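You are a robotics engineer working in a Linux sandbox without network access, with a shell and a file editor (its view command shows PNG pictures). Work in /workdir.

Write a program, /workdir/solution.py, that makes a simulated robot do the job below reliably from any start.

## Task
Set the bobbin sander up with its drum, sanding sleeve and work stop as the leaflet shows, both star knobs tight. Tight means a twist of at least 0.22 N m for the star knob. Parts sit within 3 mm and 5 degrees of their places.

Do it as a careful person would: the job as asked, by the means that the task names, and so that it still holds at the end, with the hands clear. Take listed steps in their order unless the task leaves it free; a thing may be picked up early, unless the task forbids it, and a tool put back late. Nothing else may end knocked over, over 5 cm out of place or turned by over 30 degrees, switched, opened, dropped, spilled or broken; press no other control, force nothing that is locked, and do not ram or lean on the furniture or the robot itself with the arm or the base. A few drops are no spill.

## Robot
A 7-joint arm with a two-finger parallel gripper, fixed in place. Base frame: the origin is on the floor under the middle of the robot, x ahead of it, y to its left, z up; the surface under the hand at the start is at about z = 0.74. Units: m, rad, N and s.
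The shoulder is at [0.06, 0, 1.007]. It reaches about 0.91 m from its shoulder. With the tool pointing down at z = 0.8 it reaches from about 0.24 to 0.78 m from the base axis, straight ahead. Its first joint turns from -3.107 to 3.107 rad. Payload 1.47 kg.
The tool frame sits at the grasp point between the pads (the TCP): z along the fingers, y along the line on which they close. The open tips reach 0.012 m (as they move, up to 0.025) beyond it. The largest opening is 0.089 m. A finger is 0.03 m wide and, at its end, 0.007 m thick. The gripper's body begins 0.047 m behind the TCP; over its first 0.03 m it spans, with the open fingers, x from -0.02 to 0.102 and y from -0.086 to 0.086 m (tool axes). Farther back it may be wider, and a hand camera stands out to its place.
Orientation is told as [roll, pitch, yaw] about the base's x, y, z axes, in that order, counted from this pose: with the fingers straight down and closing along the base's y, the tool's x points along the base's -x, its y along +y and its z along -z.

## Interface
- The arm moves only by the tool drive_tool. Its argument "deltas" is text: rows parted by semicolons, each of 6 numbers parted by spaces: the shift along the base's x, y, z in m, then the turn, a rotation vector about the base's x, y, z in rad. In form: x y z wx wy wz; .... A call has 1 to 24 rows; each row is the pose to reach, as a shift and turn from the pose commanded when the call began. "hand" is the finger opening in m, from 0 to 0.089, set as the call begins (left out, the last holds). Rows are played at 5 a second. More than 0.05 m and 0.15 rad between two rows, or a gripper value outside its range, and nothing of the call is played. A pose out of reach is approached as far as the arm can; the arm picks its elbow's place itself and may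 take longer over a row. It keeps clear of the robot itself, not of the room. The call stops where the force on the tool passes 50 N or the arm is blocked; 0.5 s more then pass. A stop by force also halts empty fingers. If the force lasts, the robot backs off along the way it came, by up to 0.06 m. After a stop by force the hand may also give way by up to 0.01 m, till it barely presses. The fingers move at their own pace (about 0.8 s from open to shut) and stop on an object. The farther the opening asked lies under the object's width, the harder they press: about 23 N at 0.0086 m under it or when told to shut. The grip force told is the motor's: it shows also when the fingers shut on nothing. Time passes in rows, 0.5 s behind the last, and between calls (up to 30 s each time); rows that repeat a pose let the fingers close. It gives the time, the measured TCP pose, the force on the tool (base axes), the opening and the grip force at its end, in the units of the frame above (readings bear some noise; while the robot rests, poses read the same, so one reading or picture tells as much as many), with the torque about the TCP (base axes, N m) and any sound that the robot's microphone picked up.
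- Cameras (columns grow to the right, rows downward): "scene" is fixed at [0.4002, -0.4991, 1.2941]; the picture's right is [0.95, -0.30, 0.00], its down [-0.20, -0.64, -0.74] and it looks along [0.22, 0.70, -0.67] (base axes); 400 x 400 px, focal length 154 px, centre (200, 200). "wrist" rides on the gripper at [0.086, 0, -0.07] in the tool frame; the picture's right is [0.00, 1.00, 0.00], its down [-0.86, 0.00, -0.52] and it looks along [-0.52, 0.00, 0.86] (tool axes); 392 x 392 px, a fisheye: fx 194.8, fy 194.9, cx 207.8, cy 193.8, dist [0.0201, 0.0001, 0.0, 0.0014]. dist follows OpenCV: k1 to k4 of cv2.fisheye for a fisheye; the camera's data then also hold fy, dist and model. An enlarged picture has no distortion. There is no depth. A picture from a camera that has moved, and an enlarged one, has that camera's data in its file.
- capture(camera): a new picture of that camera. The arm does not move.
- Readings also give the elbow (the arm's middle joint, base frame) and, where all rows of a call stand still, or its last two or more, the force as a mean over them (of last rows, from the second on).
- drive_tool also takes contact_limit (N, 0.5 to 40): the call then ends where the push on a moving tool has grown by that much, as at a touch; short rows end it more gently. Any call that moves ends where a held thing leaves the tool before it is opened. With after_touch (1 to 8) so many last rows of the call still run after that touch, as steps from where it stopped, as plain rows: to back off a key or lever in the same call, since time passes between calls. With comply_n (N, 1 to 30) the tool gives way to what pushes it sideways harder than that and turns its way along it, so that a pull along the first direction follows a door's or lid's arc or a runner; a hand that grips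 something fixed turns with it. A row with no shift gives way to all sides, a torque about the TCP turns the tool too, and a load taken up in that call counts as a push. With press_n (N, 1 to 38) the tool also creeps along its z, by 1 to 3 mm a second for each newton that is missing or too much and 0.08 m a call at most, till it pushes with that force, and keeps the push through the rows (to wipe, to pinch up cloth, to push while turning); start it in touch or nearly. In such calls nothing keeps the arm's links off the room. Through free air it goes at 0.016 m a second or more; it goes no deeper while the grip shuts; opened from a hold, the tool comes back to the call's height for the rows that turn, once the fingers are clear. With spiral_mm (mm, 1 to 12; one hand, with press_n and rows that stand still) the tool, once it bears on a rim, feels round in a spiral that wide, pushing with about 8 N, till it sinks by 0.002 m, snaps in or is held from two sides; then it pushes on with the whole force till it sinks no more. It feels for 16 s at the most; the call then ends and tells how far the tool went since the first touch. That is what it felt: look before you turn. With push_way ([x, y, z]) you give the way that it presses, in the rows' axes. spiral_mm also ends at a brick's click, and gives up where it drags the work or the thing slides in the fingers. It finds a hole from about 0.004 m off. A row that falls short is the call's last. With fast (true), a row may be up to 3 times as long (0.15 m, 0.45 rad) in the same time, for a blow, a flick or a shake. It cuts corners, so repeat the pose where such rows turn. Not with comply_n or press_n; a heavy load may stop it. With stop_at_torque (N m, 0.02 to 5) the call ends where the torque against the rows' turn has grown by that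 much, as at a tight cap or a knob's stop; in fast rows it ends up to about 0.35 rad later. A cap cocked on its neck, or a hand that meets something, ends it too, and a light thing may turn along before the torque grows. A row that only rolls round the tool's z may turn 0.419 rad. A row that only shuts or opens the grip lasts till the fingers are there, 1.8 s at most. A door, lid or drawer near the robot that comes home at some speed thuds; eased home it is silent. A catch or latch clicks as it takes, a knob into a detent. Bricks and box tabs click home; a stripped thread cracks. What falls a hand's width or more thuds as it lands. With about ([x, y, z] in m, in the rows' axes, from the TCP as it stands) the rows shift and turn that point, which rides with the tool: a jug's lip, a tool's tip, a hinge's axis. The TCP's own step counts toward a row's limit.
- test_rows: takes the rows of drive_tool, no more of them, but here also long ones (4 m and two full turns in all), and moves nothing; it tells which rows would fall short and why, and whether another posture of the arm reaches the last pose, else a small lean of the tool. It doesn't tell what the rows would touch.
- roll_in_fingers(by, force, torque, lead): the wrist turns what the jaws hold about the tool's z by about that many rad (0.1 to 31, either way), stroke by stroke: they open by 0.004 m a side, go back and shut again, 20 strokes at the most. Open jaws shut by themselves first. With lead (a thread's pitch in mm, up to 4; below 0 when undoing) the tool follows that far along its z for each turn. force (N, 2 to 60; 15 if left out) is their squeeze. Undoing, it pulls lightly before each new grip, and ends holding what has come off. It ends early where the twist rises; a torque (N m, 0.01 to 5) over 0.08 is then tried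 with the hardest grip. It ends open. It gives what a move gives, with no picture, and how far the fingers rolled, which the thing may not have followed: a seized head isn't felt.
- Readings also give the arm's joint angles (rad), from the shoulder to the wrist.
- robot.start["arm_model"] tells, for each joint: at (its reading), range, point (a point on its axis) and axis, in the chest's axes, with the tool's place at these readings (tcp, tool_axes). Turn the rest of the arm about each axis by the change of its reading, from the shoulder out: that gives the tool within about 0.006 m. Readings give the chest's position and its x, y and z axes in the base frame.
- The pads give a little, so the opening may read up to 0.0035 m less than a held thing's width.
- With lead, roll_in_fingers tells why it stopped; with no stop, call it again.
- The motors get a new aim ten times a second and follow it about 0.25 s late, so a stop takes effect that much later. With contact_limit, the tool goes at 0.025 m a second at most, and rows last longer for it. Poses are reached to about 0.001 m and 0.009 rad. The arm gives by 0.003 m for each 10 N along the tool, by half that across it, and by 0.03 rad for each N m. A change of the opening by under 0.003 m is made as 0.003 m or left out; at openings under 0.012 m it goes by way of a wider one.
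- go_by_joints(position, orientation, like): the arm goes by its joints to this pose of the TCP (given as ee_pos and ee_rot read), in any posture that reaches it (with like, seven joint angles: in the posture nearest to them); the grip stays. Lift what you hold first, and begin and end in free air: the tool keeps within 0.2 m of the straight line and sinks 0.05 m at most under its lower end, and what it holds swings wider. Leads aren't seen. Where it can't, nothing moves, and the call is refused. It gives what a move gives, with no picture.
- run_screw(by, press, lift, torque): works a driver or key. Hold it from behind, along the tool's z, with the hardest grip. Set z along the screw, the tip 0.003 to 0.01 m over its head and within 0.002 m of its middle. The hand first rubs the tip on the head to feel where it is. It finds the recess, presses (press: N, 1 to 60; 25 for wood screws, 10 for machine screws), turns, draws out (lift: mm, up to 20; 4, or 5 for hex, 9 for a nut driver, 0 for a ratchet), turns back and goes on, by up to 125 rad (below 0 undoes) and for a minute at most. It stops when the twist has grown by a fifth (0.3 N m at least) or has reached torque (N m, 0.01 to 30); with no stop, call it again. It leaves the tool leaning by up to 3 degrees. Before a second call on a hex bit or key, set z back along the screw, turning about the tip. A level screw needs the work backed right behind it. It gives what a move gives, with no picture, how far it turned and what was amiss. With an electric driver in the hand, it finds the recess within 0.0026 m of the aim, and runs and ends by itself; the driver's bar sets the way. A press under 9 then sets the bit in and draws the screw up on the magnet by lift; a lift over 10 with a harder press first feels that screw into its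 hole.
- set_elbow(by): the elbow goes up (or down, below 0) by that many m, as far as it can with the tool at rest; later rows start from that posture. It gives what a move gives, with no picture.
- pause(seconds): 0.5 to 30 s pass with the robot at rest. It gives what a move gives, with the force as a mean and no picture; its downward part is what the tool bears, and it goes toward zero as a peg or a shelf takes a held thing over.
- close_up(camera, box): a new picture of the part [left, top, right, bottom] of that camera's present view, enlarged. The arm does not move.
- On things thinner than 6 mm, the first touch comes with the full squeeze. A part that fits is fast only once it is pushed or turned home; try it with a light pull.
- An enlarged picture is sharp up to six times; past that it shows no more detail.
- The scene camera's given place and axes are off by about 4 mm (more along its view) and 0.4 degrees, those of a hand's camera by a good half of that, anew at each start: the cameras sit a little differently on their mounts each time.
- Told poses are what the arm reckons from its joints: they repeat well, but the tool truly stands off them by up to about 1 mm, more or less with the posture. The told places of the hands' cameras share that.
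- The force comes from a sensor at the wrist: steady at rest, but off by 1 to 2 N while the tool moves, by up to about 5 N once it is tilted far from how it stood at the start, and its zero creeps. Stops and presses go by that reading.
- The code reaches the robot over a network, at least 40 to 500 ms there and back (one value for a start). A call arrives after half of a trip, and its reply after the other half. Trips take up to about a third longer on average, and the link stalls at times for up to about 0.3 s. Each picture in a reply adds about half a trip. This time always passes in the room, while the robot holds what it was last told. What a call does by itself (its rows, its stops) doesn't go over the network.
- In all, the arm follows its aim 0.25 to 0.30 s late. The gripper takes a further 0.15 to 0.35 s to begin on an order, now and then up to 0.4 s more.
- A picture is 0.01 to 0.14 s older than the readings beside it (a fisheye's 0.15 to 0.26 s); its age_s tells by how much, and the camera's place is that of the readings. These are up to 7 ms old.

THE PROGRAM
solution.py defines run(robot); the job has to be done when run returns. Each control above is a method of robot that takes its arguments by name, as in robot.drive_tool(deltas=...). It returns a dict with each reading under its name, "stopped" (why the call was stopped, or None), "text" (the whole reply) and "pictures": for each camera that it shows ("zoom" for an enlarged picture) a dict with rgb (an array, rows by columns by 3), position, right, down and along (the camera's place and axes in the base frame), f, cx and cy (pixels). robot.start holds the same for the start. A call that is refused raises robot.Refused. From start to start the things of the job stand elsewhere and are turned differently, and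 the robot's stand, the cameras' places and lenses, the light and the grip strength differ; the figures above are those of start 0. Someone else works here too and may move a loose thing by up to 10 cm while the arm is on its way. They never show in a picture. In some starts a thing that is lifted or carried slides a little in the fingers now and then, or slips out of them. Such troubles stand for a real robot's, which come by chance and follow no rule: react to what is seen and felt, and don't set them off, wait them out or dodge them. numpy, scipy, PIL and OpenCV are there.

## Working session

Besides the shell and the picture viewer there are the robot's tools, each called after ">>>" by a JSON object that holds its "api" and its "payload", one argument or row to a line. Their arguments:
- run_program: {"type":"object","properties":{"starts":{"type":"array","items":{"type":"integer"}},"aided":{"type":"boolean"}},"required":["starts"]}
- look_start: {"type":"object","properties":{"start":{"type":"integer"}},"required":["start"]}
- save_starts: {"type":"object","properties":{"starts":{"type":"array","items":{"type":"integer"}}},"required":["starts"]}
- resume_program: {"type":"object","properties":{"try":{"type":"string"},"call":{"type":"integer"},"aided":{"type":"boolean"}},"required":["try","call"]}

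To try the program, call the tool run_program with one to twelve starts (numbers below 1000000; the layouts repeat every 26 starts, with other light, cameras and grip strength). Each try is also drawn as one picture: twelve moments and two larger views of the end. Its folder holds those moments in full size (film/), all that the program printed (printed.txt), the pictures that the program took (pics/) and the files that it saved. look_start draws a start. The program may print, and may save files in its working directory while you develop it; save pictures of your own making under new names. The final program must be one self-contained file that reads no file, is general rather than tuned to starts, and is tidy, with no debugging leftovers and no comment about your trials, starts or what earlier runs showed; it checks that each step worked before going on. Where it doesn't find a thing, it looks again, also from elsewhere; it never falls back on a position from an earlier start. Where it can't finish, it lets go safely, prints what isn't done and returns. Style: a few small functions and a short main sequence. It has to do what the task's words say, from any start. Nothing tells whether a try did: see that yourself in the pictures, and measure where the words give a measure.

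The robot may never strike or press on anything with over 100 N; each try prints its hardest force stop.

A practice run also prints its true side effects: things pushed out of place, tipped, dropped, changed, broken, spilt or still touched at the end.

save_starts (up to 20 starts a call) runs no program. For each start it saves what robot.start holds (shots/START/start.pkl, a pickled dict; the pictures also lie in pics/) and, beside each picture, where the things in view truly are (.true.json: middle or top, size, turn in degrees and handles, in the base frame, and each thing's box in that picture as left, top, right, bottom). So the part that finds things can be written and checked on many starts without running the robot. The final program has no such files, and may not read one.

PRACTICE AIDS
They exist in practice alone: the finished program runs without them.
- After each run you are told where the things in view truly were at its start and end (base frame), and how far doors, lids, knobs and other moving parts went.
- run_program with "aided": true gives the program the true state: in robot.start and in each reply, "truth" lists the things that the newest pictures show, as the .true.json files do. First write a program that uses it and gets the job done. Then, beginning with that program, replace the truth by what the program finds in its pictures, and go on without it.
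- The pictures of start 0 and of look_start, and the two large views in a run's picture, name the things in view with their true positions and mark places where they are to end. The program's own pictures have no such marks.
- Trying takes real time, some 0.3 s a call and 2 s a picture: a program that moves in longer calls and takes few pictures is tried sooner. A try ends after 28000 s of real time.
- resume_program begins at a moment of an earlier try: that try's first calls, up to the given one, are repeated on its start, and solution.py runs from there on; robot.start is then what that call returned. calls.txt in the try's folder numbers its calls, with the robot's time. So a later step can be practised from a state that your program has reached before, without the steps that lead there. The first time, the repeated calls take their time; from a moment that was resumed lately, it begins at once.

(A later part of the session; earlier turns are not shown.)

```bash
cd /workdir && grep -E "TROUBLE|NOTE drum washer|hold |close |drag|STEP|between|spot washer" runs/047_start36/log.txt | cut -c1-170 | awk '/slipped/{f=1} f' | head -64; awk "/STEP stud/{f=1} f" runs/047_start36/log.txt | grep -v -E "pause|spot" | cut -c1-250 | head -36
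```

```text
TROUBLE the washer slipped out of the fingers
    NOTE drum washer [0.06, 0.647, 0.764] tilt 21
    NOTE drum washer [0.06, 0.647, 0.764] tilt 21
    spot washer [0.3386 0.6649 0.7633] 1.0 0.52 0.41
    spot washer [0.0604 0.6467 0.7647] 1.0 0.85 0.92
    hold washer 0.0 [ 0.6436  1.5684  0.7838  0.3514  0.7    -0.    ] (0.068,) 0.207
    spot washer [0.0619 0.6448 0.7511] 1.0 0.81 0.79
    close washer @236 [0.0612 0.6465 0.7592] q=0.87 tilt=[-17.4  26.5] | true [0.06, 0.647, 0.764] tilt 21 yaw -33.0 err=[ 1.2 -0.5 -4.8]
    hold washer 3.0 [0.6563 1.5796 0.7813 0.3962 0.1248 0.1266] (0.068,) 0.107
    between washer @243 [0.0573 0.6542 0.769 ] q=0.08 tilt=[-20.2  24.4] | true [0.06, 0.647, 0.764] tilt 21 yaw -33.0 err=[-2.7  7.2  5. ]
TROUBLE the washer does not lie between the fingers as expected
    NOTE drum washer [0.06, 0.647, 0.764] tilt 21
    NOTE drum washer [0.06, 0.647, 0.764] tilt 21
    hold washer NONE
    spot washer [0.0613 0.6436 0.7513] 1.0 0.85 0.67
    close washer @264 [0.0609 0.6463 0.7592] q=0.85 tilt=[-13.9  32.3] | true [0.06, 0.647, 0.764] tilt 21 yaw -33.0 err=[ 0.9 -0.7 -4.8]
    hold washer 3.0 [0.6546 1.5751 0.7763 0.3856 0.0396 0.0124] (0.068,) 0.08
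    between washer @270 [0.0575 0.6555 0.7704] q=0.14 tilt=[-13.1  32.6] | true [0.06, 0.647, 0.764] tilt 21 yaw -33.0 err=[-2.5  8.5  6.4]
TROUBLE the washer does not lie between the fingers as expected
    NOTE drum washer [0.06, 0.647, 0.764] tilt 21
    NOTE drum washer [0.06, 0.647, 0.764] tilt 21
    hold washer NONE
    spot washer [0.0614 0.6443 0.7533] 1.0 0.86 0.72
    close washer @291 [0.0608 0.6465 0.759 ] q=0.84 tilt=[-13.7  31.4] | true [0.06, 0.647, 0.764] tilt 21 yaw -33.0 err=[ 0.8 -0.5 -5. ]
    hold washer 6.0 [0.6545 1.5751 0.7762 0.3874 0.0597 0.0162] (0.068,) 0.085
    between washer @298 [0.0567 0.6564 0.7701] q=0.11 tilt=[-14.6  31. ] | true [0.06, 0.647, 0.764] tilt 21 yaw -33.0 err=[-3.3  9.4  6.1]
TROUBLE the washer does not lie between the fingers as expected
    NOTE drum washer [0.06, 0.647, 0.764] tilt 21
    NOTE drum washer [0.06, 0.647, 0.764] tilt 21
    hold washer NONE
    spot washer [0.061  0.6438 0.7516] 1.0 0.86 0.7
    close washer @319 [0.0607 0.6464 0.759 ] q=0.86 tilt=[-13.1  32.1] | true [0.06, 0.647, 0.764] tilt 21 yaw -33.0 err=[ 0.7 -0.6 -5. ]
    hold washer 9.0 [0.6547 1.5749 0.7762 0.3788 0.0491 0.0035] (0.068,) 0.081
    drag [0.6464 1.5697 0.8015 0.0011 0.     0.    ] [-0.0212 -0.0212  0.    ]
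TROUBLE the washer had to be drawn clear
    NOTE drum washer [0.035, 0.619, 0.752] tilt 20
    NOTE drum washer [0.035, 0.619, 0.752] tilt 20
    hold washer NONE
    spot washer [0.3187 0.6545 0.7737] 1.0 0.54 0.21
    spot washer [0.3319 0.6696 0.7564] 1.0 0.54 0.4
    spot washer [0.031  0.6226 0.7426] 1.0 0.84 0.66
    hold washer 5.9 [ 0.6195  1.623   0.7667  2.3913  0.35   -0.    ] (0.061,) 0.038
    spot washer [0.0352 0.619  0.7559] 1.0 0.82 0.86
    close washer @359 [0.0353 0.6198 0.7531] q=0.75 tilt=[-12.5  -1.8] | true [0.035, 0.619, 0.752] tilt 20 yaw -40.0 err=[0.3 0.8 1.1]
    hold washer NONE
    drag [0.6202 1.6107 0.7859 0.2219 0.     0.    ] [-0.015 -0.026  0.   ]
TROUBLE the washer had to be drawn clear
    NOTE drum washer [0.026, 0.601, 0.743] tilt 0
    NOTE drum washer [0.026, 0.601, 0.743] tilt 0
    hold washer 0.0 [ 0.6171  1.6145  0.7751 -0.7418  0.7     0.    ] (0.068,) 0.203
    spot washer [0.0269 0.6024 0.7508] 1.0 0.9 0.76
    close washer @386 [0.0288 0.6014 0.7576] q=0.73 tilt=[  4.3 -17.1] | true [0.026, 0.601, 0.743] tilt 0 yaw -42.0 err=[ 2.8  0.4 14.6]
    hold washer 0.0 [ 0.5989  1.6238  0.7768 -2.5956  0.4106 -0.1391] (0.068,) 0.052
    between washer @393 [0.0271 0.6033 0.7509] q=0.15 tilt=[  4.3 -17.1] | true [0.026, 0.601, 0.743] tilt 0 yaw -42.0 err=[1.1 2.3 7.9]
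TROUBLE the washer does not lie between the fingers as expected
    NOTE drum washer [0.026, 0.601, 0.743] tilt 0
    NOTE drum washer [0.026, 0.601, 0.743] tilt 0
    hold washer 0.0 [ 0.6006  1.6286  0.7699 -0.5815  0.7    -0.    ] (0.068,) 0.233
    spot washer [0.0259 0.6011 0.7485] 1.0 0.83 0.72
    close washer @413 [0.0253 0.5999 0.743 ] q=0.79 tilt=[-0. -0.] | true [0.026, 0.601, 0.743] tilt 0 yaw -42.0 err=[-0.7 -1.1  0. ]
    hold washer 3.7 [ 0.596   1.6365  0.7672 -0.7638  0.9    -0.    ] (0.068,) 0.23
    between washer @421 [0.0259 0.5997 0.743 ] q=0.87 tilt=[0. 0.] | true [0.026, 0.601, 0.743] tilt 0 yaw -42.0 err=[-0.1 -1.3  0. ]
STEP spindle's star knob
    close star knob @451 [0.4631 0.2363 0.7535] q=1.00 tilt=[-0. -0.] | true [0.463, 0.237, 0.753] tilt 0 yaw 164.0 err=[ 0.1 -0.7  0.5]
STEP stud's star knob
  #557 drive {'hand': 0.089, 'n': 20} t=1225.4 p=[0.5998, 0.5549, 0.8984] r=[0.001, 0.373, -2.34] F=[-0.2, -0.3, 0.4] T=[0.03, -0.03, -0.01] w=0.0889 g=0.0 J=[0.8, 0.9, -0.0, 1.0, 0.0, 0.9, -0.0] 
  #558 drive {'hand': 0.089, 'n': 12} t=1228.5 p=[0.7596, 0.4607, 0.8783] r=[-0.002, 0.6, -2.562] F=[-0.3, 0.0, 0.0] T=[0.01, -0.04, -0.02] w=0.0889 g=0.2 J=[0.6, 1.1, -0.1, 0.8, 0.1, 0.6, -0.0] 
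  #560 capture
  #561 close_up
    close star knob @561 [0.7605 0.4601 0.7535] q=0.99 tilt=[-0.  0.] | true [0.76, 0.461, 0.753] tilt 0 yaw -45.0 err=[ 0.5 -0.9  0.5]
    hold star knob 7.4 [ 0.8335  0.5829  0.7804 -0.3163  0.7003  0.0004] (0.056,) 0.02
  #562 drive {'hand': 0.089, 'n': 6} t=1232.9 p=[0.7559, 0.4585, 0.8772] r=[0.004, 0.698, -2.874] F=[-0.3, 0.0, 0.1] T=[0.0, 0.0, -0.01] w=0.0889 g=0.2 J=[0.8, 1.1, -0.4, 1.0, 0.0, 0.5, 0.4] 
  #563 drive {'hand': 0.056, 'n': 6} t=1235.5 p=[0.7559, 0.4586, 0.8773] r=[0.004, 0.698, -2.873] F=[-0.4, 0.3, 0.1] T=[-0.02, -0.02, -0.04] w=0.0559 g=0.1 J=[0.8, 1.1, -0.4, 1.0, 0.0, 0.5, 0.4] mean force: [-0.44, -0.04, 0.0]
  #564 drive {'contact_limit': 4, 'n': 4} t=1240.1 p=[0.7554, 0.4583, 0.779] r=[0.004, 0.698, -2.873] F=[-0.4, 0.1, 0.2] T=[-0.02, -0.02, -0.02] w=0.0559 g=0.0 J=[0.8, 1.3, -0.4, 0.9, 0.0, 0.4, 0.5] 
  #567 capture
  #568 close_up
    between star knob @568 [0.7602 0.4598 0.7535] q=0.89 tilt=[0. 0.] | true [0.76, 0.461, 0.753] tilt 0 yaw -45.0 err=[ 0.2 -1.2  0.5]
  #569 drive {'contact_limit': 4, 'n': 1} t=1244.3 p=[0.7553, 0.4585, 0.7793] r=[0.004, 0.698, -2.873] F=[-0.4, 0.1, 0.2] T=[-0.01, -0.02, -0.02] w=0.0559 g=0.0 J=[0.8, 1.3, -0.4, 0.9, 0.0, 0.4, 0.5] 
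  #570 drive {'hand': 0.024, 'n': 6} t=1246.9 p=[0.7553, 0.4585, 0.7794] r=[0.004, 0.698, -2.873] F=[-0.5, -0.2, 0.2] T=[0.01, -0.04, -0.01] w=0.0351 g=27.7 J=[0.8, 1.3, -0.4, 0.9, 0.0, 0.4, 0.5] mean force: [-0.47, -0.12, 0.16]
  #571 drive {'n': 3} t=1248.2 p=[0.7551, 0.4589, 0.7937] r=[0.002, 0.698, -2.873] F=[-0.4, -0.2, -0.3] T=[0.03, -0.05, 0.0] w=0.0351 g=27.9 J=[0.8, 1.2, -0.4, 0.9, 0.0, 0.4, 0.5] 
TROUBLE the stud's star knob needs another hold
  #574 capture
  #576 capture
    NOTE star knob [0.76, 0.46, 0.768] tilt 0
    NOTE star knob [0.76, 0.46, 0.768] tilt 0
  #577 drive {'contact_limit': 10, 'n': 13} t=1261.3 p=[0.6075, 0.358, 0.7956] r=[-0.003, 0.702, -2.615] F=[-0.2, -0.1, -0.4] T=[0.01, -0.03, -0.02] w=0.0351 g=28.2 J=[0.7, 0.6, -0.1, 2.0, -0.1, -0.2, 0.2] 
    setdown [ 0.6542  0.5783  0.7844 -0.0547  0.7     0.    ] 0 [0.612  0.36   0.7535]
  #579 capture
  #581 capture
    NOTE star knob [0.612, 0.361, 0.77] tilt 0
    NOTE star knob [0.612, 0.361, 0.77] tilt 0
  #582 drive {'contact_limit': 2, 'n': 9} t=1266.8 p=[0.6077, 0.3577, 0.7795] r=[-0.003, 0.7, -2.623] F=[-0.4, 0.0, 0.6] T=[-0.03, 0.0, -0.02] w=0.0351 g=27.6 J=[0.7, 0.7, -0.1, 2.0, -0.1, -0.3, 0.2] stopped in row 8: CONTACT
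  #584 capture
  #586 capture
    NOTE star knob [0.612, 0.361, 0.754] tilt 0
    NOTE star knob [0.612, 0.361, 0.754] tilt 0
  #587 drive {'hand': 0.0441, 'n': 6} t=1272.5 p=[0.6077, 0.3579, 0.7795] r=[-0.003, 0.7, -2.623] F=[0.0, -0.1, -0.2] T=[0.02, -0.01, 0.0] w=0.0445 g=0.0 J=[0.7, 0.7, -0.1, 2.0, -0.1, -0.3, 0.2] mean force: [-0.06, -0.07, -0.06]
  #589 capture
  #591 capture
    NOTE star knob [0.612, 0.361, 0.753] tilt 0
```

```bash
cd /workdir; wc -l dev/*.py solution.py; cat dev/build.sh; cat dev/params.txt; cat dev/ex6.py
```

```text
   346 dev/a_core.py
   146 dev/b_sander.py
    56 dev/base0.py
   144 dev/c_parts.py
   242 dev/d_bench.py
    49 dev/dbg.py
    99 dev/e_moves.py
     8 dev/ends.py
    26 dev/ex1.py
    23 dev/ex10.py
    23 dev/ex11.py
    28 dev/ex12.py
    27 dev/ex2.py
    29 dev/ex3.py
    72 dev/ex4.py
    10 dev/ex5.py
    16 dev/ex6.py
    33 dev/ex7.py
    32 dev/ex8.py
    26 dev/ex9.py
    24 dev/expo.py
   266 dev/f_take.py
   250 dev/g_fit.py
    32 dev/lay.py
    20 dev/lint.py
    37 dev/meas1.py
     9 dev/pics.py
     9 dev/show.py
    61 dev/syn.py
    64 dev/tl.py
    12 dev/tools.py
    19 dev/z_main.py
  1561 solution.py
  3799 total
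#!/bin/bash
# build.sh [final] : joins the pieces into solution.py
cd /workdir/dev
if [ "$1" = final ]; then cat [a-y]_*.py z_main.py | grep -v '  #D$' | python3 -c "
import re,sys
s=sys.stdin.read()
s=re.sub(r'\n+(# -{20})',r'\n\n\n\1',s); s=re.sub(r'\n{4,}','\n\n\n',s)
sys.stdout.write(s.rstrip()+'\n')" > ../solution.py
else cat [a-y]_*.py dbg.py ${1:-z_main.py} > ../solution.py; fi
python3 -m py_compile ../solution.py && wc -l ../solution.py
RUN='037_start1039';DONE=6;COUNT=2
def restore(robot, run_name, done):
    data=_pickle.load(open('/workdir/runs/'+run_name+'/data.pkl','rb')); B=Bench.__new__(Bench)
    robot = Spy(robot)
    if 'arm_model' not in robot.start: robot.start=dict(robot.start,arm_model=data['model'])
    arm = Arm(robot)
    B.table,B.sander,B.top,B.leaflet,B.loose=data['table'],data['S'],data['top'].astype(np.float32),data['leaflet'],[]
    B.board,B.failed_grips=data.get('board'),[]
    B.fitted=[Thing(s.part,B.sander@s.seat) for s in STEPS[:done]]
    arm.errors=data['errors'] if 'errors' in data else np.r_[np.zeros(7),data['mount'][:3,3],Rotation.from_matrix(data['mount'][:3,:3]).as_rotvec()]; keep(arm,B)
    return arm,B
def run(robot):
    exec(open('/workdir/dev/params.txt').read(),globals())
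    arm,bench=restore(robot,RUN,DONE)
    for step in STEPS[DONE:DONE+COUNT]:
        L("STEP",step.name)
        fit(arm,bench,step)
```

```bash
cd /workdir; cat dev/f_take.py
```

```text
# ---------------------------------------------------------------- looking round

def lookout(sander, side):
    """A pose from which the camera overlooks the bench to one side of the sander."""
    return arm_pose(0.46, bearing(apply(sander, (0, side, 0))), 1.06, lean=0.45)


def survey(arm):
    """Finds the sander, calibrates the arm and its camera on it, and takes stock of the bench."""
    for angle in (0.35, 0.9, -0.2, 0.6, 0.1):
        arm.go_home(angle)
        views = [arm.look()]
        table = table_colour(arm.wide)
        sander = spot_sander(arm.wide, table)
        if sander is None:
            continue
        above = sander[:3, 3] + 0.19 * UP
        poses = [hand_pose(above, bearing(above) + facing, lean)
                 for facing, lean in ((0, 0.7), (1, 0), (2, 0), (0, 0), (-2, 0), (-1, 0))]
        for pose in poses + [lookout(sander, side) for side in (-0.3, 0.0, 0.27)]:
            arm.move(within_reach(pose))
            views.append(arm.look())
        fit = calibrate(views, table)
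        if fit:
            arm.errors, sander = fit
            bench = Bench(table, sander, views[-3:])
            for index in (-2, -3, -1):
                bench.update(views[index])
            return bench
    raise Trouble("the sander is not seen clearly")


def find(arm, bench, part):
    """The nearest loose part of this kind; if none is known, the arm looks round for one."""
    for side in (-0.3, 0.27, 0.0, -0.55, 0.5, None):
        things = [thing for thing in bench.loose if thing.part is part]
        if things:
            return min(things, key=lambda thing: distance(thing.pose, arm.pose))
        if side is None:
            raise Trouble(f"no {part.name} is seen")
        travel(arm, bench, lookout(bench.sander, side))
        bench.update(arm.look())


# ---------------------------------------------------------------- taking a part

# The width between the pads and the opening asked for the grip (the sleeve has to stay round); then, the best first:
# the openings for the approach, the points to grip in the part's frame, how far the pads' lowest corner goes under
# them, and the leans of the hand.
Handling = namedtuple("Handling", "width shut openings points depths leans")
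HANDLING = {
    WASHER: Handling(0.054, 0.043, (0.068, 0.061), [(0, 0, 0)], (0.008, 0.002), (0.7, 0.9, 0.35, 0)),
    RING: Handling(0.0175, 0.0065, (0.034, 0.026), [(0, 0.0375, 0), (0, -0.0375, 0)], (0.002,), (0.8, 0.9, 0.35, 0)),
    DRUM: Handling(0.048, 0.039, (0.07, 0.056), [(0, 0, 0.031)], (0.015,), (0, 0.35, 0.7, 0.9, -0.7)),
    SLEEVE: Handling(0.054, 0.05, (0.074, 0.062), [(0, 0, 0.031)], (0.015,), (0, 0.35, 0.7, 0.9, -0.7)),
    KNOB: Handling(0.035, 0.024, (0.056, 0.045), [(0, 0, 0.006)], (0.008,), (0, 0.35, 0.7, 0.9)),
    STOP: Handling(0.038, 0.027, (0.058, 0.045), [(0, 0, 0), (-0.025, 0, 0), (-0.055, 0, 0)], (0.007, -0.001),
                   (0.7, 0.35, 0.9, 0)),
}
# More holds for toppled parts, each by its lean and by where the point to grip then lies in tool axes.
RIGHTING = {KNOB: ((1.1, (0, 0, 0.018)), (1.5, (0, 0, 0.016)), (-0.6, (0, 0, 0.019)), (-2.2, (-0.013, 0, 0.02))),
            DRUM: ((1.5, (0.031, 0, 0.01)),), SLEEVE: ((1.5, (0.031, 0, 0.01)),)}
Grip = namedtuple("Grip", "hand part opening")


def pad_point(width, lean, depth):
    """The point in tool axes that lies midway across the pads, `depth` above their lowest corner."""
    sine = abs(np.sin(lean))
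    run = min(0.016, depth / (2 * sine + 1e-9))
    return np.array([np.sign(lean) * (run - 0.016), 0, tip_reach(width) - (depth - run * sine) / np.cos(lean)])


def remoteness(points):
    """How far these points lie outside the belt round the arm in which the hand can take things in any way."""
    return np.maximum(np.abs(np.linalg.norm((points - SHOULDER)[..., :2], axis=-1) - 0.54) - 0.12, 0)


def holds(part, spot):
    """The ways to hold a part at this spot, as (cost, the hand's pose in the part's frame). A work stop that lies
    crosswise and far off is only reached with the hand rolled."""
    way = HANDLING[part]
    rolls = (0, 0.15, -0.15, 0.3, -0.3, 0.45, -0.45) if part is STOP and remoteness(spot) > 0.05 else (0,)
    for point, depth, lean, roll in product(way.points, way.depths, way.leans, rolls):
        hand = hand_pose((0, 0, 0), 0, lean, roll)
        hand[:3, 3] = point + 0.022 * abs(roll) * UP - apply(hand, pad_point(way.width, lean, depth))
        yield 0.7 * way.leans.index(lean) + 3 * way.depths.index(depth) + 20 * abs(point[0]) + 8 * abs(roll), hand
    for lean, between in RIGHTING.get(part, ()):
        hand = hand_pose((0, 0, 0), 0, lean)
        yield 2 + abs(lean), shifted(hand, way.points[0] - apply(hand, between))


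def yaws(period):
    return [frame(turn=yaw * UP) for yaw in np.arange(0, 2 * np.pi - 0.01, period or np.pi / 18)]


def choose_hold(bench, thing, step):
    """The best grip for taking a thing, or None; if possible one in which it can be fitted without a regrip."""
    part, pose = thing
    way = HANDLING[part]
    room = Room(bench.relief(bench.others(thing)), apply(pose, part.points)[:, 2].min())
    at_sander = step.room(bench, bench.others(thing))
    ends = [pose, pose @ frame(turn=(np.pi, 0, 0))] if part in (DRUM, SLEEVE) else [pose]
    sides = [end @ yaw for end in ends for yaw in yaws(part.period if abs(pose[2, 2]) > 0.8 else 0)]
    sides = [side for side in sides if abs(side[2, 1]) < min(abs(other[2, 1]) for other in sides) + 0.12]
    choices = []
    for cost, hold in holds(part, pose[:3, 3]):
        direct = step.release(bench, at_sander, hold) is not None
        for side, opening in product(sides, way.openings):
            grip = Grip(side @ hold, side, opening)
            tried = sum(np.abs(grip.hand - hand).max() < 0.25 and distance(grip.hand, hand) < 0.01
                        for hand in bench.failed_grips)
            total = cost + 6 * (not direct) + 1.5 * way.openings.index(opening) + 3 * tried
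            choices.append((total, grip.hand, hand_points(way.width, opening), grip))
    best = room.best(choices)
    L("    hold", part.name, *([round(best[0], 2), arm_terms(best[1]), best[3][2:], round(reach_margin(best[1]), 3)] if best else ["NONE"]))  #D
    return best and best[3]


def close_look(arm, bench, part, pose):
    """A resting part's pose from an enlarged picture, and how well it fits. It lies level on the nearest surface
    under it, unless the picture clearly shows it to lean."""
    view = arm.zoom(apply(pose, 1.15 * part.points))
    pose = settle(view, part, pose)[0]
    gaps = apply(pose, part.points)[:, 2].min() - heights_at(bench.relief([]), apply(pose, part.bulk))
    height = pose[2, 3] - min(gaps, key=abs)
    level, quality = refine(view, part, along_sight(view, pose, [height])[0], resting_doubt(part, pose, 0.002))
    if quality < (0.45 if part is KNOB else 0.75):
        tilted, better = leaning((arm.wide, view), part, pose)
        if better > max(0.7, quality + 0.15) and apply(tilted, part.points)[:, 2].min() > TABLE_Z - 0.002:
            return tilted, better
    return along_sight(view, level, [height])[0], quality


def over(pose):
    """The pose from which the hand goes down to this one."""
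    lowest = apply(pose, hand_points(OPEN / 2))[:, 2].min()
    return within_reach(raised(pose, max(0.04, FREE_HEIGHT + 0.005 - lowest)))


def vantage(bench, thing, step):
    """A pose from which a loose part is seen well; if possible, the one over its grip. A knob is seen from straight
    above, since at a slant it looks the same whether it stands or lies."""
    grip, spot = thing.part is not KNOB and choose_hold(bench, thing, step), thing.pose[:3, 3]
    if grip and arm_terms(grip.hand)[4] > -0.3:
        return over(grip.hand)
    poses = [over(hand_pose(spot, bearing(spot) + facing, 0.6)) for facing in np.linspace(-2.4, 2.4, 9)]
    best = Room(bench.relief(bench.fitted)).best([(0, pose, hand_points(OPEN)) for pose in poses])
    return best[1] if best else raised(poses[4], 0.1)


def approach(arm, bench, step):
    """Brings the open hand over a loose part and measures where the part lies."""
    part = step.part
    for _ in range(6):
        thing = find(arm, bench, part)
        travel(arm, bench, vantage(bench, thing, step))
        seen = [new for new in bench.update(arm.look()) if new.part is part and distance(new.pose, thing.pose) < 0.035]
        if seen:
            pose, quality = close_look(arm, bench, part, seen[0].pose)
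            D("close", part, pose, quality)  #D
            if quality > 0.45:
                return Thing(part, pose)
        bench.forget(thing)
    raise Trouble(f"the {part.name} is not seen clearly")


def choose_drag(bench, thing):
    """The pose in which the shut fingers touch a part's top, and a short way that leads it to a better spot."""
    points, clearance = apply(thing.pose, thing.part.bulk), bench.clearance(bench.others(thing))

    def merit(way):
        gaps = np.minimum(lookup(clearance, cells(points + np.outer((0.5, 1), way)[:, None])), 0.03)
        return 2 * gaps.mean() - 0.5 * np.mean(gaps < 0.002) - remoteness(thing.pose[:3, 3] + way)

    way = max(circle(0.03, count=24), key=merit)
    top = np.r_[apply(thing.pose, HANDLING[thing.part].points[0])[:2], points[:, 2].max()]
    hands = [hand_pose((0, 0, 0), facing, lean) for facing in np.arange(24) * np.pi / 12 for lean in (0, 0.7, 0.95)]
    hands = [shifted(hand, top + 0.003 * UP - apply(hand, pad_point(0, arm_terms(hand)[4], 0))) for hand in hands]
    room = Room(bench.relief(bench.others(thing)))
    best = room.best([(arm_terms(hand)[4] + room.strain(shifted(hand, way), hand_points(0)), hand, hand_points(0))
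                      for hand in hands])
    if best is None:
        raise Trouble(f"the hand cannot get at the {thing.part.name}")
    return raised(best[1], -0.003), way


def drag_clear(arm, bench, thing):
    """Presses the shut fingers on a part that is hemmed in or too far off, and draws it onto free table."""
    touch, way = choose_drag(bench, thing)
    L("    drag", arm_terms(touch), way)  #D
    travel(arm, bench, over(touch))
    arm.set_fingers(0)
    arm.follow([raised(touch, 0.013), raised(touch, -0.005)], step=0.01, contact_limit=4)
    arm.move(shifted(arm.pose, way), step=0.003, press_n=6, push_way=[0, 0, -1])
    arm.move(raised(arm.pose, 0.02))


def straddle(arm, bench, part, grip):
    """Lowers the open fingers round a part, checks that it still lies there and centres them on it."""
    if distance(arm.pose, over(grip.hand)) > 0.01 or np.linalg.norm(turn_between(arm.pose, grip.hand)) > 0.1:
        travel(arm, bench, over(grip.hand))
    arm.set_fingers(grip.opening)
    arm.follow([within_reach(raised(grip.hand, 0.04)), grip.hand], contact_limit=4)
    if distance(arm.pose, grip.hand) > 0.003:
        raise Trouble(f"the fingers touched something beside the {part.name}")
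    arm.look()
    found, quality = close_look(arm, bench, part, grip.part)
    D("between", part, found, quality)  #D
    tipped = np.linalg.norm((found - grip.part)[:3, 2])
    if quality < 0.45 or distance(found, grip.part) > 0.005 or tipped > (0.4 if part is KNOB else 0.15):
        raise Trouble(f"the {part.name} does not lie between the fingers as expected")
    arm.move(shifted(grip.hand, (found - grip.part)[:3, 3] * (1, 1, 0)), contact_limit=4)


def take(arm, bench, step):
    """Grips and lifts a loose part."""
    part, way = step.part, HANDLING[step.part]
    thing = approach(arm, bench, step)
    grip = choose_hold(bench, thing, step)
    if grip is None or len(bench.failed_grips) > 2:
        bench.failed_grips.clear()
        drag_clear(arm, bench, thing)
        raise Trouble(f"the {part.name} had to be drawn clear")
    bench.failed_grips.append(grip.hand)
    straddle(arm, bench, part, grip)
    arm.set_fingers(way.shut)
    if not max(way.shut + 0.0015, way.width - 0.005) < arm.width < way.width + 0.007:
        arm.set_fingers(grip.opening)
        raise Trouble(f"the fingers did not close on the {part.name}")
    bench.failed_grips.clear()
    bench.forget(thing)
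    arm.load, arm.hold = part, inverse(grip.part) @ grip.hand
    if arm.move(within_reach(raised(arm.pose, 0.014)), step=0.007):
        raise Trouble(f"the {part.name} was not lifted")


def release(arm):
    """Opens the fingers just enough to let go."""
    arm.set_fingers(min(arm.width + 0.009, OPEN))


def set_down(arm, bench):
    """Stands the held part on a free spot where the hand can take it in any way; if the hold does not allow that,
    the part is laid on its side."""
    part, things = arm.load, bench.loose + bench.fitted
    merit = (np.minimum(lookup(bench.clearance(things), cells(SPOTS)), 0.11)
             - 0.1 * np.linalg.norm(SPOTS - arm.position, axis=1) - remoteness(SPOTS))
    choices = []
    for yaw, tilt in product(yaws(0), (0, 0.17, 0.57, -1.6) if part is KNOB else part.tilts):
        rest = yaw @ frame(turn=(0, tilt, 0))
        rest[:3, 3] = SPOTS[merit.argmax()] - apply(rest, part.points)[:, 2].min() * UP
        choices.append((40 * abs(tilt), raised(rest @ arm.hold, 0.004), hand_points(arm.width), rest))
    best = Room(bench.relief(things)).best(choices)
    if best is None:
        raise Trouble(f"there is no room to set the {part.name} down")
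    travel(arm, bench, raised(best[1], 0.012))
    L("    setdown", arm_terms(best[1]), best[0], best[3][:3, 3]); T(arm)  #D
    arm.move(raised(best[1], -0.012), step=0.003, contact_limit=2)
    T(arm)  #D
    release(arm)
    T(arm)  #D
    bench.loose.append(Thing(part, best[3]))
```

```bash
cd /workdir; cat dev/g_fit.py dev/z_main.py
```

```text
# ---------------------------------------------------------------- fitting a part

TWIST = 0.4
THREAD_PITCH = 1.25

# The middle of a seat, how far over it the part is seen, and the part's axis.
Sighting = namedtuple("Sighting", "centre height axis")


class Step:
    """A step of the leaflet: a part goes down over the post with this `tip` to its `seat`, both in the sander's
    frame. The fingers let go of it `drop` above the seat."""

    def __init__(self, name, part, seat, tip, drop):
        self.name, self.part, self.seat, self.drop = name, part, frame(seat), drop
        self.entry = tip[2] + part.half[2] - seat[2]

    def room(self, bench, things):
        """The room that these things leave the hand at the seat; it works close to those on the same axis."""
        seat = bench.sander @ self.seat
        return Room(bench.relief([thing for thing in things if np.linalg.norm((thing.pose - seat)[:2, 3]) > 0.05]))

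    def release(self, bench, room, hold):
        """The best (cost, hand's pose, part's seat in the sander's frame, drop) for letting go from this hold."""
        lean, roll = arm_terms(hold)[4:]
        if abs(roll) > 0.01 or lean < -0.01 or (self.part is KNOB and lean > 0.01):
            return None
        points = hand_points(HANDLING[self.part].width + 0.008)
        choices = []
        for yaw in yaws(np.pi if self.part is STOP else np.pi / 9):
            hand = bench.sander @ self.seat @ yaw @ hold
            if reach_margin(raised(hand, self.entry + 0.008)) > 0.004 and swing_margin(hand) > 0:
                choices += [(100 * drop, raised(hand, drop + 0.003), points, self.seat @ yaw, drop)
                            for drop in ((self.drop, 0.07) if self.part is WASHER else (self.drop,))]
        return room.best(choices)


STEPS = (
    Step("lower washer", WASHER, (0, 0, -0.013), SPINDLE_TIP, 0.02),
    Step("throat ring", RING, (0, 0, -0.004), SPINDLE_TIP, 0.008),
    Step("rubber drum", DRUM, (0, 0, 0.035), SPINDLE_TIP, 0.0),
    Step("sanding sleeve", SLEEVE, (0, 0, 0.035), SPINDLE_TIP, 0.0),
    Step("upper washer", WASHER, (0, 0, 0.083), SPINDLE_TIP, 0.006),
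    Step("spindle's star knob", KNOB, (0, 0, 0.0995), SPINDLE_TIP, 0.008),
    Step("work stop", STOP, (0, STUD_TIP[1], 0.011), STUD_TIP, 0.0),
    Step("stud's star knob", KNOB, (*STUD_TIP[:2], 0.0355), STUD_TIP, 0.008),
)


def squeezed(part, width):
    """The look of a part between the pads: the drum and the sleeve give in the grip."""
    if part not in (DRUM, SLEEVE):
        return part
    share = min(1, (width + 0.0003) / (2 * part.half[1]))
    scale = np.array([1 + (1 - share) / 3, share, 1])
    return Part(part.name, part.count, part.colour, [piece * scale for piece in part.pieces],
                [rims * scale for rims in part.bores])


def measure_hold(arm):
    """Brings the hold up to date from the newest look and an enlarged picture; the part may have slid."""
    part = squeezed(arm.load, arm.width)
    expected = arm.pose @ inverse(arm.hold)
    doubt = np.array([0.002, 0.002, 0.002, 0.02, 0.02, 0.03 if arm.load.period else 1e-4])
    pads = arm.pose @ frame((0, 0, tip_reach(arm.width) - 0.01))
    slides = grid(np.linspace(-0.012, 0.012, 13), np.linspace(-0.012, 0.012, 13), np.linspace(-0.3, 0.3, 13))
    slid = best_match(arm.wide, part, np.array([pads @ frame((x, 0, z), (0, turn, 0)) @ inverse(pads) @ expected
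                                                for x, z, turn in slides]))
    guesses = [refine(arm.wide, part, guess, doubt)[0] for guess in (expected, slid)]
    view = arm.zoom(np.concatenate([apply(guess, part.points) for guess in guesses]))
    (pose, quality), other = (refine(view, part, guess, doubt) for guess in guesses)
    if other[1] > quality + 0.05:
        pose, quality = other
    D("held", arm.load, pose, quality, expected)  #D
    if quality < 0.5:
        raise Trouble(f"the {part.name} is not seen in the fingers")
    arm.hold = inverse(pose) @ arm.pose


def line_up(arm, bench, seat, height):
    """Steers the held part to `height` over its seat; gives the hand's pose with the part seated."""
    for _ in range(4):
        sander = sander_in(arm.look(), bench.sander)
        measure_hold(arm)
        seated = sander @ seat @ arm.hold
        miss = np.linalg.norm((arm.pose @ inverse(arm.hold) - sander @ seat)[:2, 3])
        turn = np.linalg.norm(turn_between(arm.pose, seated))
        L("    line_up", round(miss * 1000, 2), round(turn, 3), (sander - bench.sander)[:3, 3] * 1000)  #D
        if miss < 0.0007 and turn < 0.02:
            break
        arm.move(raised(seated, height), contact_limit=4)
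    return seated


def lower(arm, goal):
    """Lowers the hand by feel to a pose. Where the part catches on an edge, it tries again a little to each side.
    Tells whether it got down."""
    pattern = np.r_[[(0, 0, 0)], circle(0.001, count=6)[[0, 3, 1, 4, 2, 5]], circle(0.002, count=9)]
    tries = 0
    while tries < len(pattern):
        aim, before = shifted(goal, pattern[tries]), arm.position[2]
        if tries:
            arm.follow([raised(arm.pose, 0.002), raised(aim, before + 0.002 - aim[2, 3])])
        arm.move(aim, step=0.01, contact_limit=4)
        L("    left", round(1000 * (arm.position[2] - goal[2, 3]), 1), "try", tries, arm.reading["wrist_force"])  #D
        if arm.position[2] < goal[2, 3] + 0.004:
            return True
        goal, tries = (aim, 0) if arm.position[2] < before - 0.004 else (goal, tries + 1)
    return False


def put_on(arm, bench, step):
    """Carries the held part to the sander, lowers it over its post and lets go."""
    room = step.room(bench, bench.loose + bench.fitted)
    choice = step.release(bench, room, arm.hold)
    if choice is None:
        raise Trouble(f"the {step.name} needs another hold")
    seat, drop = choice[3:]
    hover = step.entry + 0.008
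    travel(arm, bench, within_reach(raised(bench.sander @ seat @ arm.hold, step.entry + CARRY_GAP)))
    for _ in range(2):
        seated = line_up(arm, bench, seat, hover)
        if headroom(room.heights, arm_points(raised(seated, drop + 0.006), hand_points(arm.width))) < 0:
            raise Trouble(f"the {step.name} has slid too far in the fingers")
        if step.part is RING and lower(arm, raised(seated, 0.018)):
            seated = line_up(arm, bench, seat, 0.018)
            seated = shifted(seated, globals().get("ERR", (0, 0, 0)))  #D
        if lower(arm, raised(seated, drop - 0.001)):
            D("lowered", step.part, arm.pose @ inverse(arm.hold), 0, look=arm)  #D
            return release(arm)
        arm.move(raised(seated, hover), step=0.01)
    raise Trouble(f"the {step.name} does not go on")


def seen_at(view, table, step, seat):
    """What an enlarged picture of its seat shows of a step's part; None if it is not there."""
    part = SUNK_RING if step.part is RING else step.part
    doubt = np.array([0.001, 0.001, 0.003, 0.005, 0.005, 0.1 if part.period else 1e-4])
    guesses = [seat] if part is not KNOB else [raised(seat, z) @ frame(turn=yaw * UP)
                                               for z in (0, step.drop) for yaw in (-0.39, -0.13, 0.13, 0.39)]
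    pose, quality = max((refine(view, part, guess, doubt) for guess in guesses), key=lambda fit: fit[1])
    points, normals = contour(view, Part(part.name, 1, part.colour, part.pieces, []), pose)
    colour = lookup(colour_map(view, table, part.colour), view.project(apply(pose, points)) - 8 * normals).mean()
    D("check", step.part, pose, quality, seat); L("    colour", round(colour, 2))  #D
    if min(quality, colour) < 0.3 or quality + colour < 1.05 or np.linalg.norm((pose - seat)[:2, 3]) > 0.005:
        return None
    tilted, better = leaning([view], RING, seat) if step.part is RING else (pose, 0)
    L("    tilted", tilted[:3, 3] - seat[:3, 3], np.degrees(tilted[:2, 2]), better) if better else 0  #D
    askew = better > quality + 0.03 and tilted[2, 2] < np.cos(0.07)
    return Sighting(seat[:3, 3], (tilted if askew else pose)[2, 3] - seat[2, 3], tilted[:3, 2])


def inspect(arm, bench, step):
    """Looks at a step's place from above, and from another side if its part does not show."""
    centre = apply(bench.sander, step.seat[:3, 3])
    for facing in bearing(centre) + np.array([0, 0.6]):
        travel(arm, bench, within_reach(hand_pose((*centre[:2], bench.sander[2, 3] + 0.165), facing)))
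        seat = sander_in(arm.look(), bench.sander) @ step.seat
        view = arm.zoom(apply(seat, np.r_[step.part.points, 1.5 * step.part.points]))
        sighting = seen_at(view, bench.table, step, seat)
        if sighting:
            return sighting
    bench.update(arm.wide)


def press_home(arm, bench, step, sighting):
    """Presses the higher side of the ring down into its recess with the shut fingers."""
    centre = sighting.centre + step.part.half[2] * UP
    side = np.arctan2(-sighting.axis[1], -sighting.axis[0])
    facing = min(side + np.pi / 2, side - np.pi / 2, key=lambda angle: abs(wrap(angle - bearing(centre))))
    hand = hand_pose((0, 0, 0), facing, 0.8)
    hand[:3, 3] = centre - apply(hand, pad_point(0, 0.8, 0))
    outward = np.array([np.cos(side), np.sin(side), 0])
    over_it, on_it, home = (shifted(hand, radius * outward + z * UP)
                            for radius, z in ((0.042, 0.1), (0.042, 0.012), (0.037, -0.003)))
    travel(arm, bench, raised(over_it, 0.03))
    arm.set_fingers(0)
    arm.follow([on_it, home], step=0.01, contact_limit=8)
    arm.follow([on_it, over_it])


def tighten(arm, bench, step, sighting):
    """Screws a knob down in half turns, till the twist has twice risen to TWIST."""
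    centre, height, _ = sighting
    angle = bearing(centre)
    first = np.pi / 2
    if step.seat[1, 3]:
        spindle = bench.sander[:2, 3] - centre[:2]
        first = np.clip(wrap(np.arctan2(spindle[1], spindle[0]) - angle) + np.pi + 0.8, first, 2.9)
    travel(arm, bench, hand_pose(centre + 0.07 * UP, angle + first))
    arm.set_fingers(0.054)
    grip = hand_pose(centre + (height + 0.023) * UP, angle + first)
    arm.move(grip, step=0.01, contact_limit=4)
    if distance(arm.pose, grip) > 0.004:
        raise Trouble(f"the fingers touched something beside the {step.name}")
    for _ in range(24):
        stops = 0
        while "torque asked" in (arm.call("roll_in_fingers", by=np.pi, torque=TWIST, lead=THREAD_PITCH) or ""):
            stops += 1
            if stops == 2:
                L("    strokes", _)  #D
                return
        height = max(0, height - THREAD_PITCH / 2000)
        arm.follow([hand_pose(centre + (height + 0.023) * UP, angle + facing)
                    for facing in np.linspace(arm_terms(arm.pose)[3], first, 4)], hand=0.054)
    raise Trouble(f"the {step.name} does not get tight")


def carry_out(arm, bench, step, afresh):
    """One attempt at a step. After a mishap it first looks whether the part has got onto its post."""
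    sighting = None if afresh else inspect(arm, bench, step)
    if not sighting:
        take(arm, bench, step)
        put_on(arm, bench, step)
        sighting = inspect(arm, bench, step)
    if sighting and step.part in (RING, KNOB):
        (press_home if step.part is RING else tighten)(arm, bench, step, sighting)
        sighting = inspect(arm, bench, step)
    if not sighting or sighting.height > 0.005:
        raise Trouble(f"the {step.name} is not on its seat")


def let_go(arm, bench):
    """Frees the hand after a mishap: a part that it still holds is stood on the table."""
    try:
        if arm.load:
            set_down(arm, bench)
    except MISHAPS:
        if arm.load:
            arm.load = None
            arm.move(raised(arm.pose, -0.2), step=0.005, contact_limit=3)
            release(arm)


def fit(arm, bench, step):
    """Does a step of the leaflet, with fresh attempts after mishaps."""
    for attempt in range(12):
        try:
            carry_out(arm, bench, step, attempt == 0)
            bench.fitted.append(Thing(step.part, bench.sander @ step.seat))
            return
        except MISHAPS as trouble:
            print(f"Trying again, as {trouble}.")
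            L("TROUBLE", trouble); T(arm)  #D
            let_go(arm, bench)
    raise Trouble(f"the {step.name} could not be fitted")




# ---------------------------------------------------------------- the job

def run(robot):
    robot = Spy(robot)  #D
    arm, remaining = Arm(robot), list(STEPS)
    try:
        bench = survey(arm)
        keep(arm, bench)  #D
        while remaining:
            L("STEP", remaining[0].name)  #D
            fit(arm, bench, remaining[0])
            remaining.pop(0)
        print("The sander is set up.")
    except MISHAPS as trouble:
        print(f"Stopped, as {trouble}. Not done:", ", ".join(step.name for step in remaining))
    with suppress(Trouble):
        arm.move(within_reach(raised(arm.pose, max(0, 1.02 - arm.position[2]))))
```

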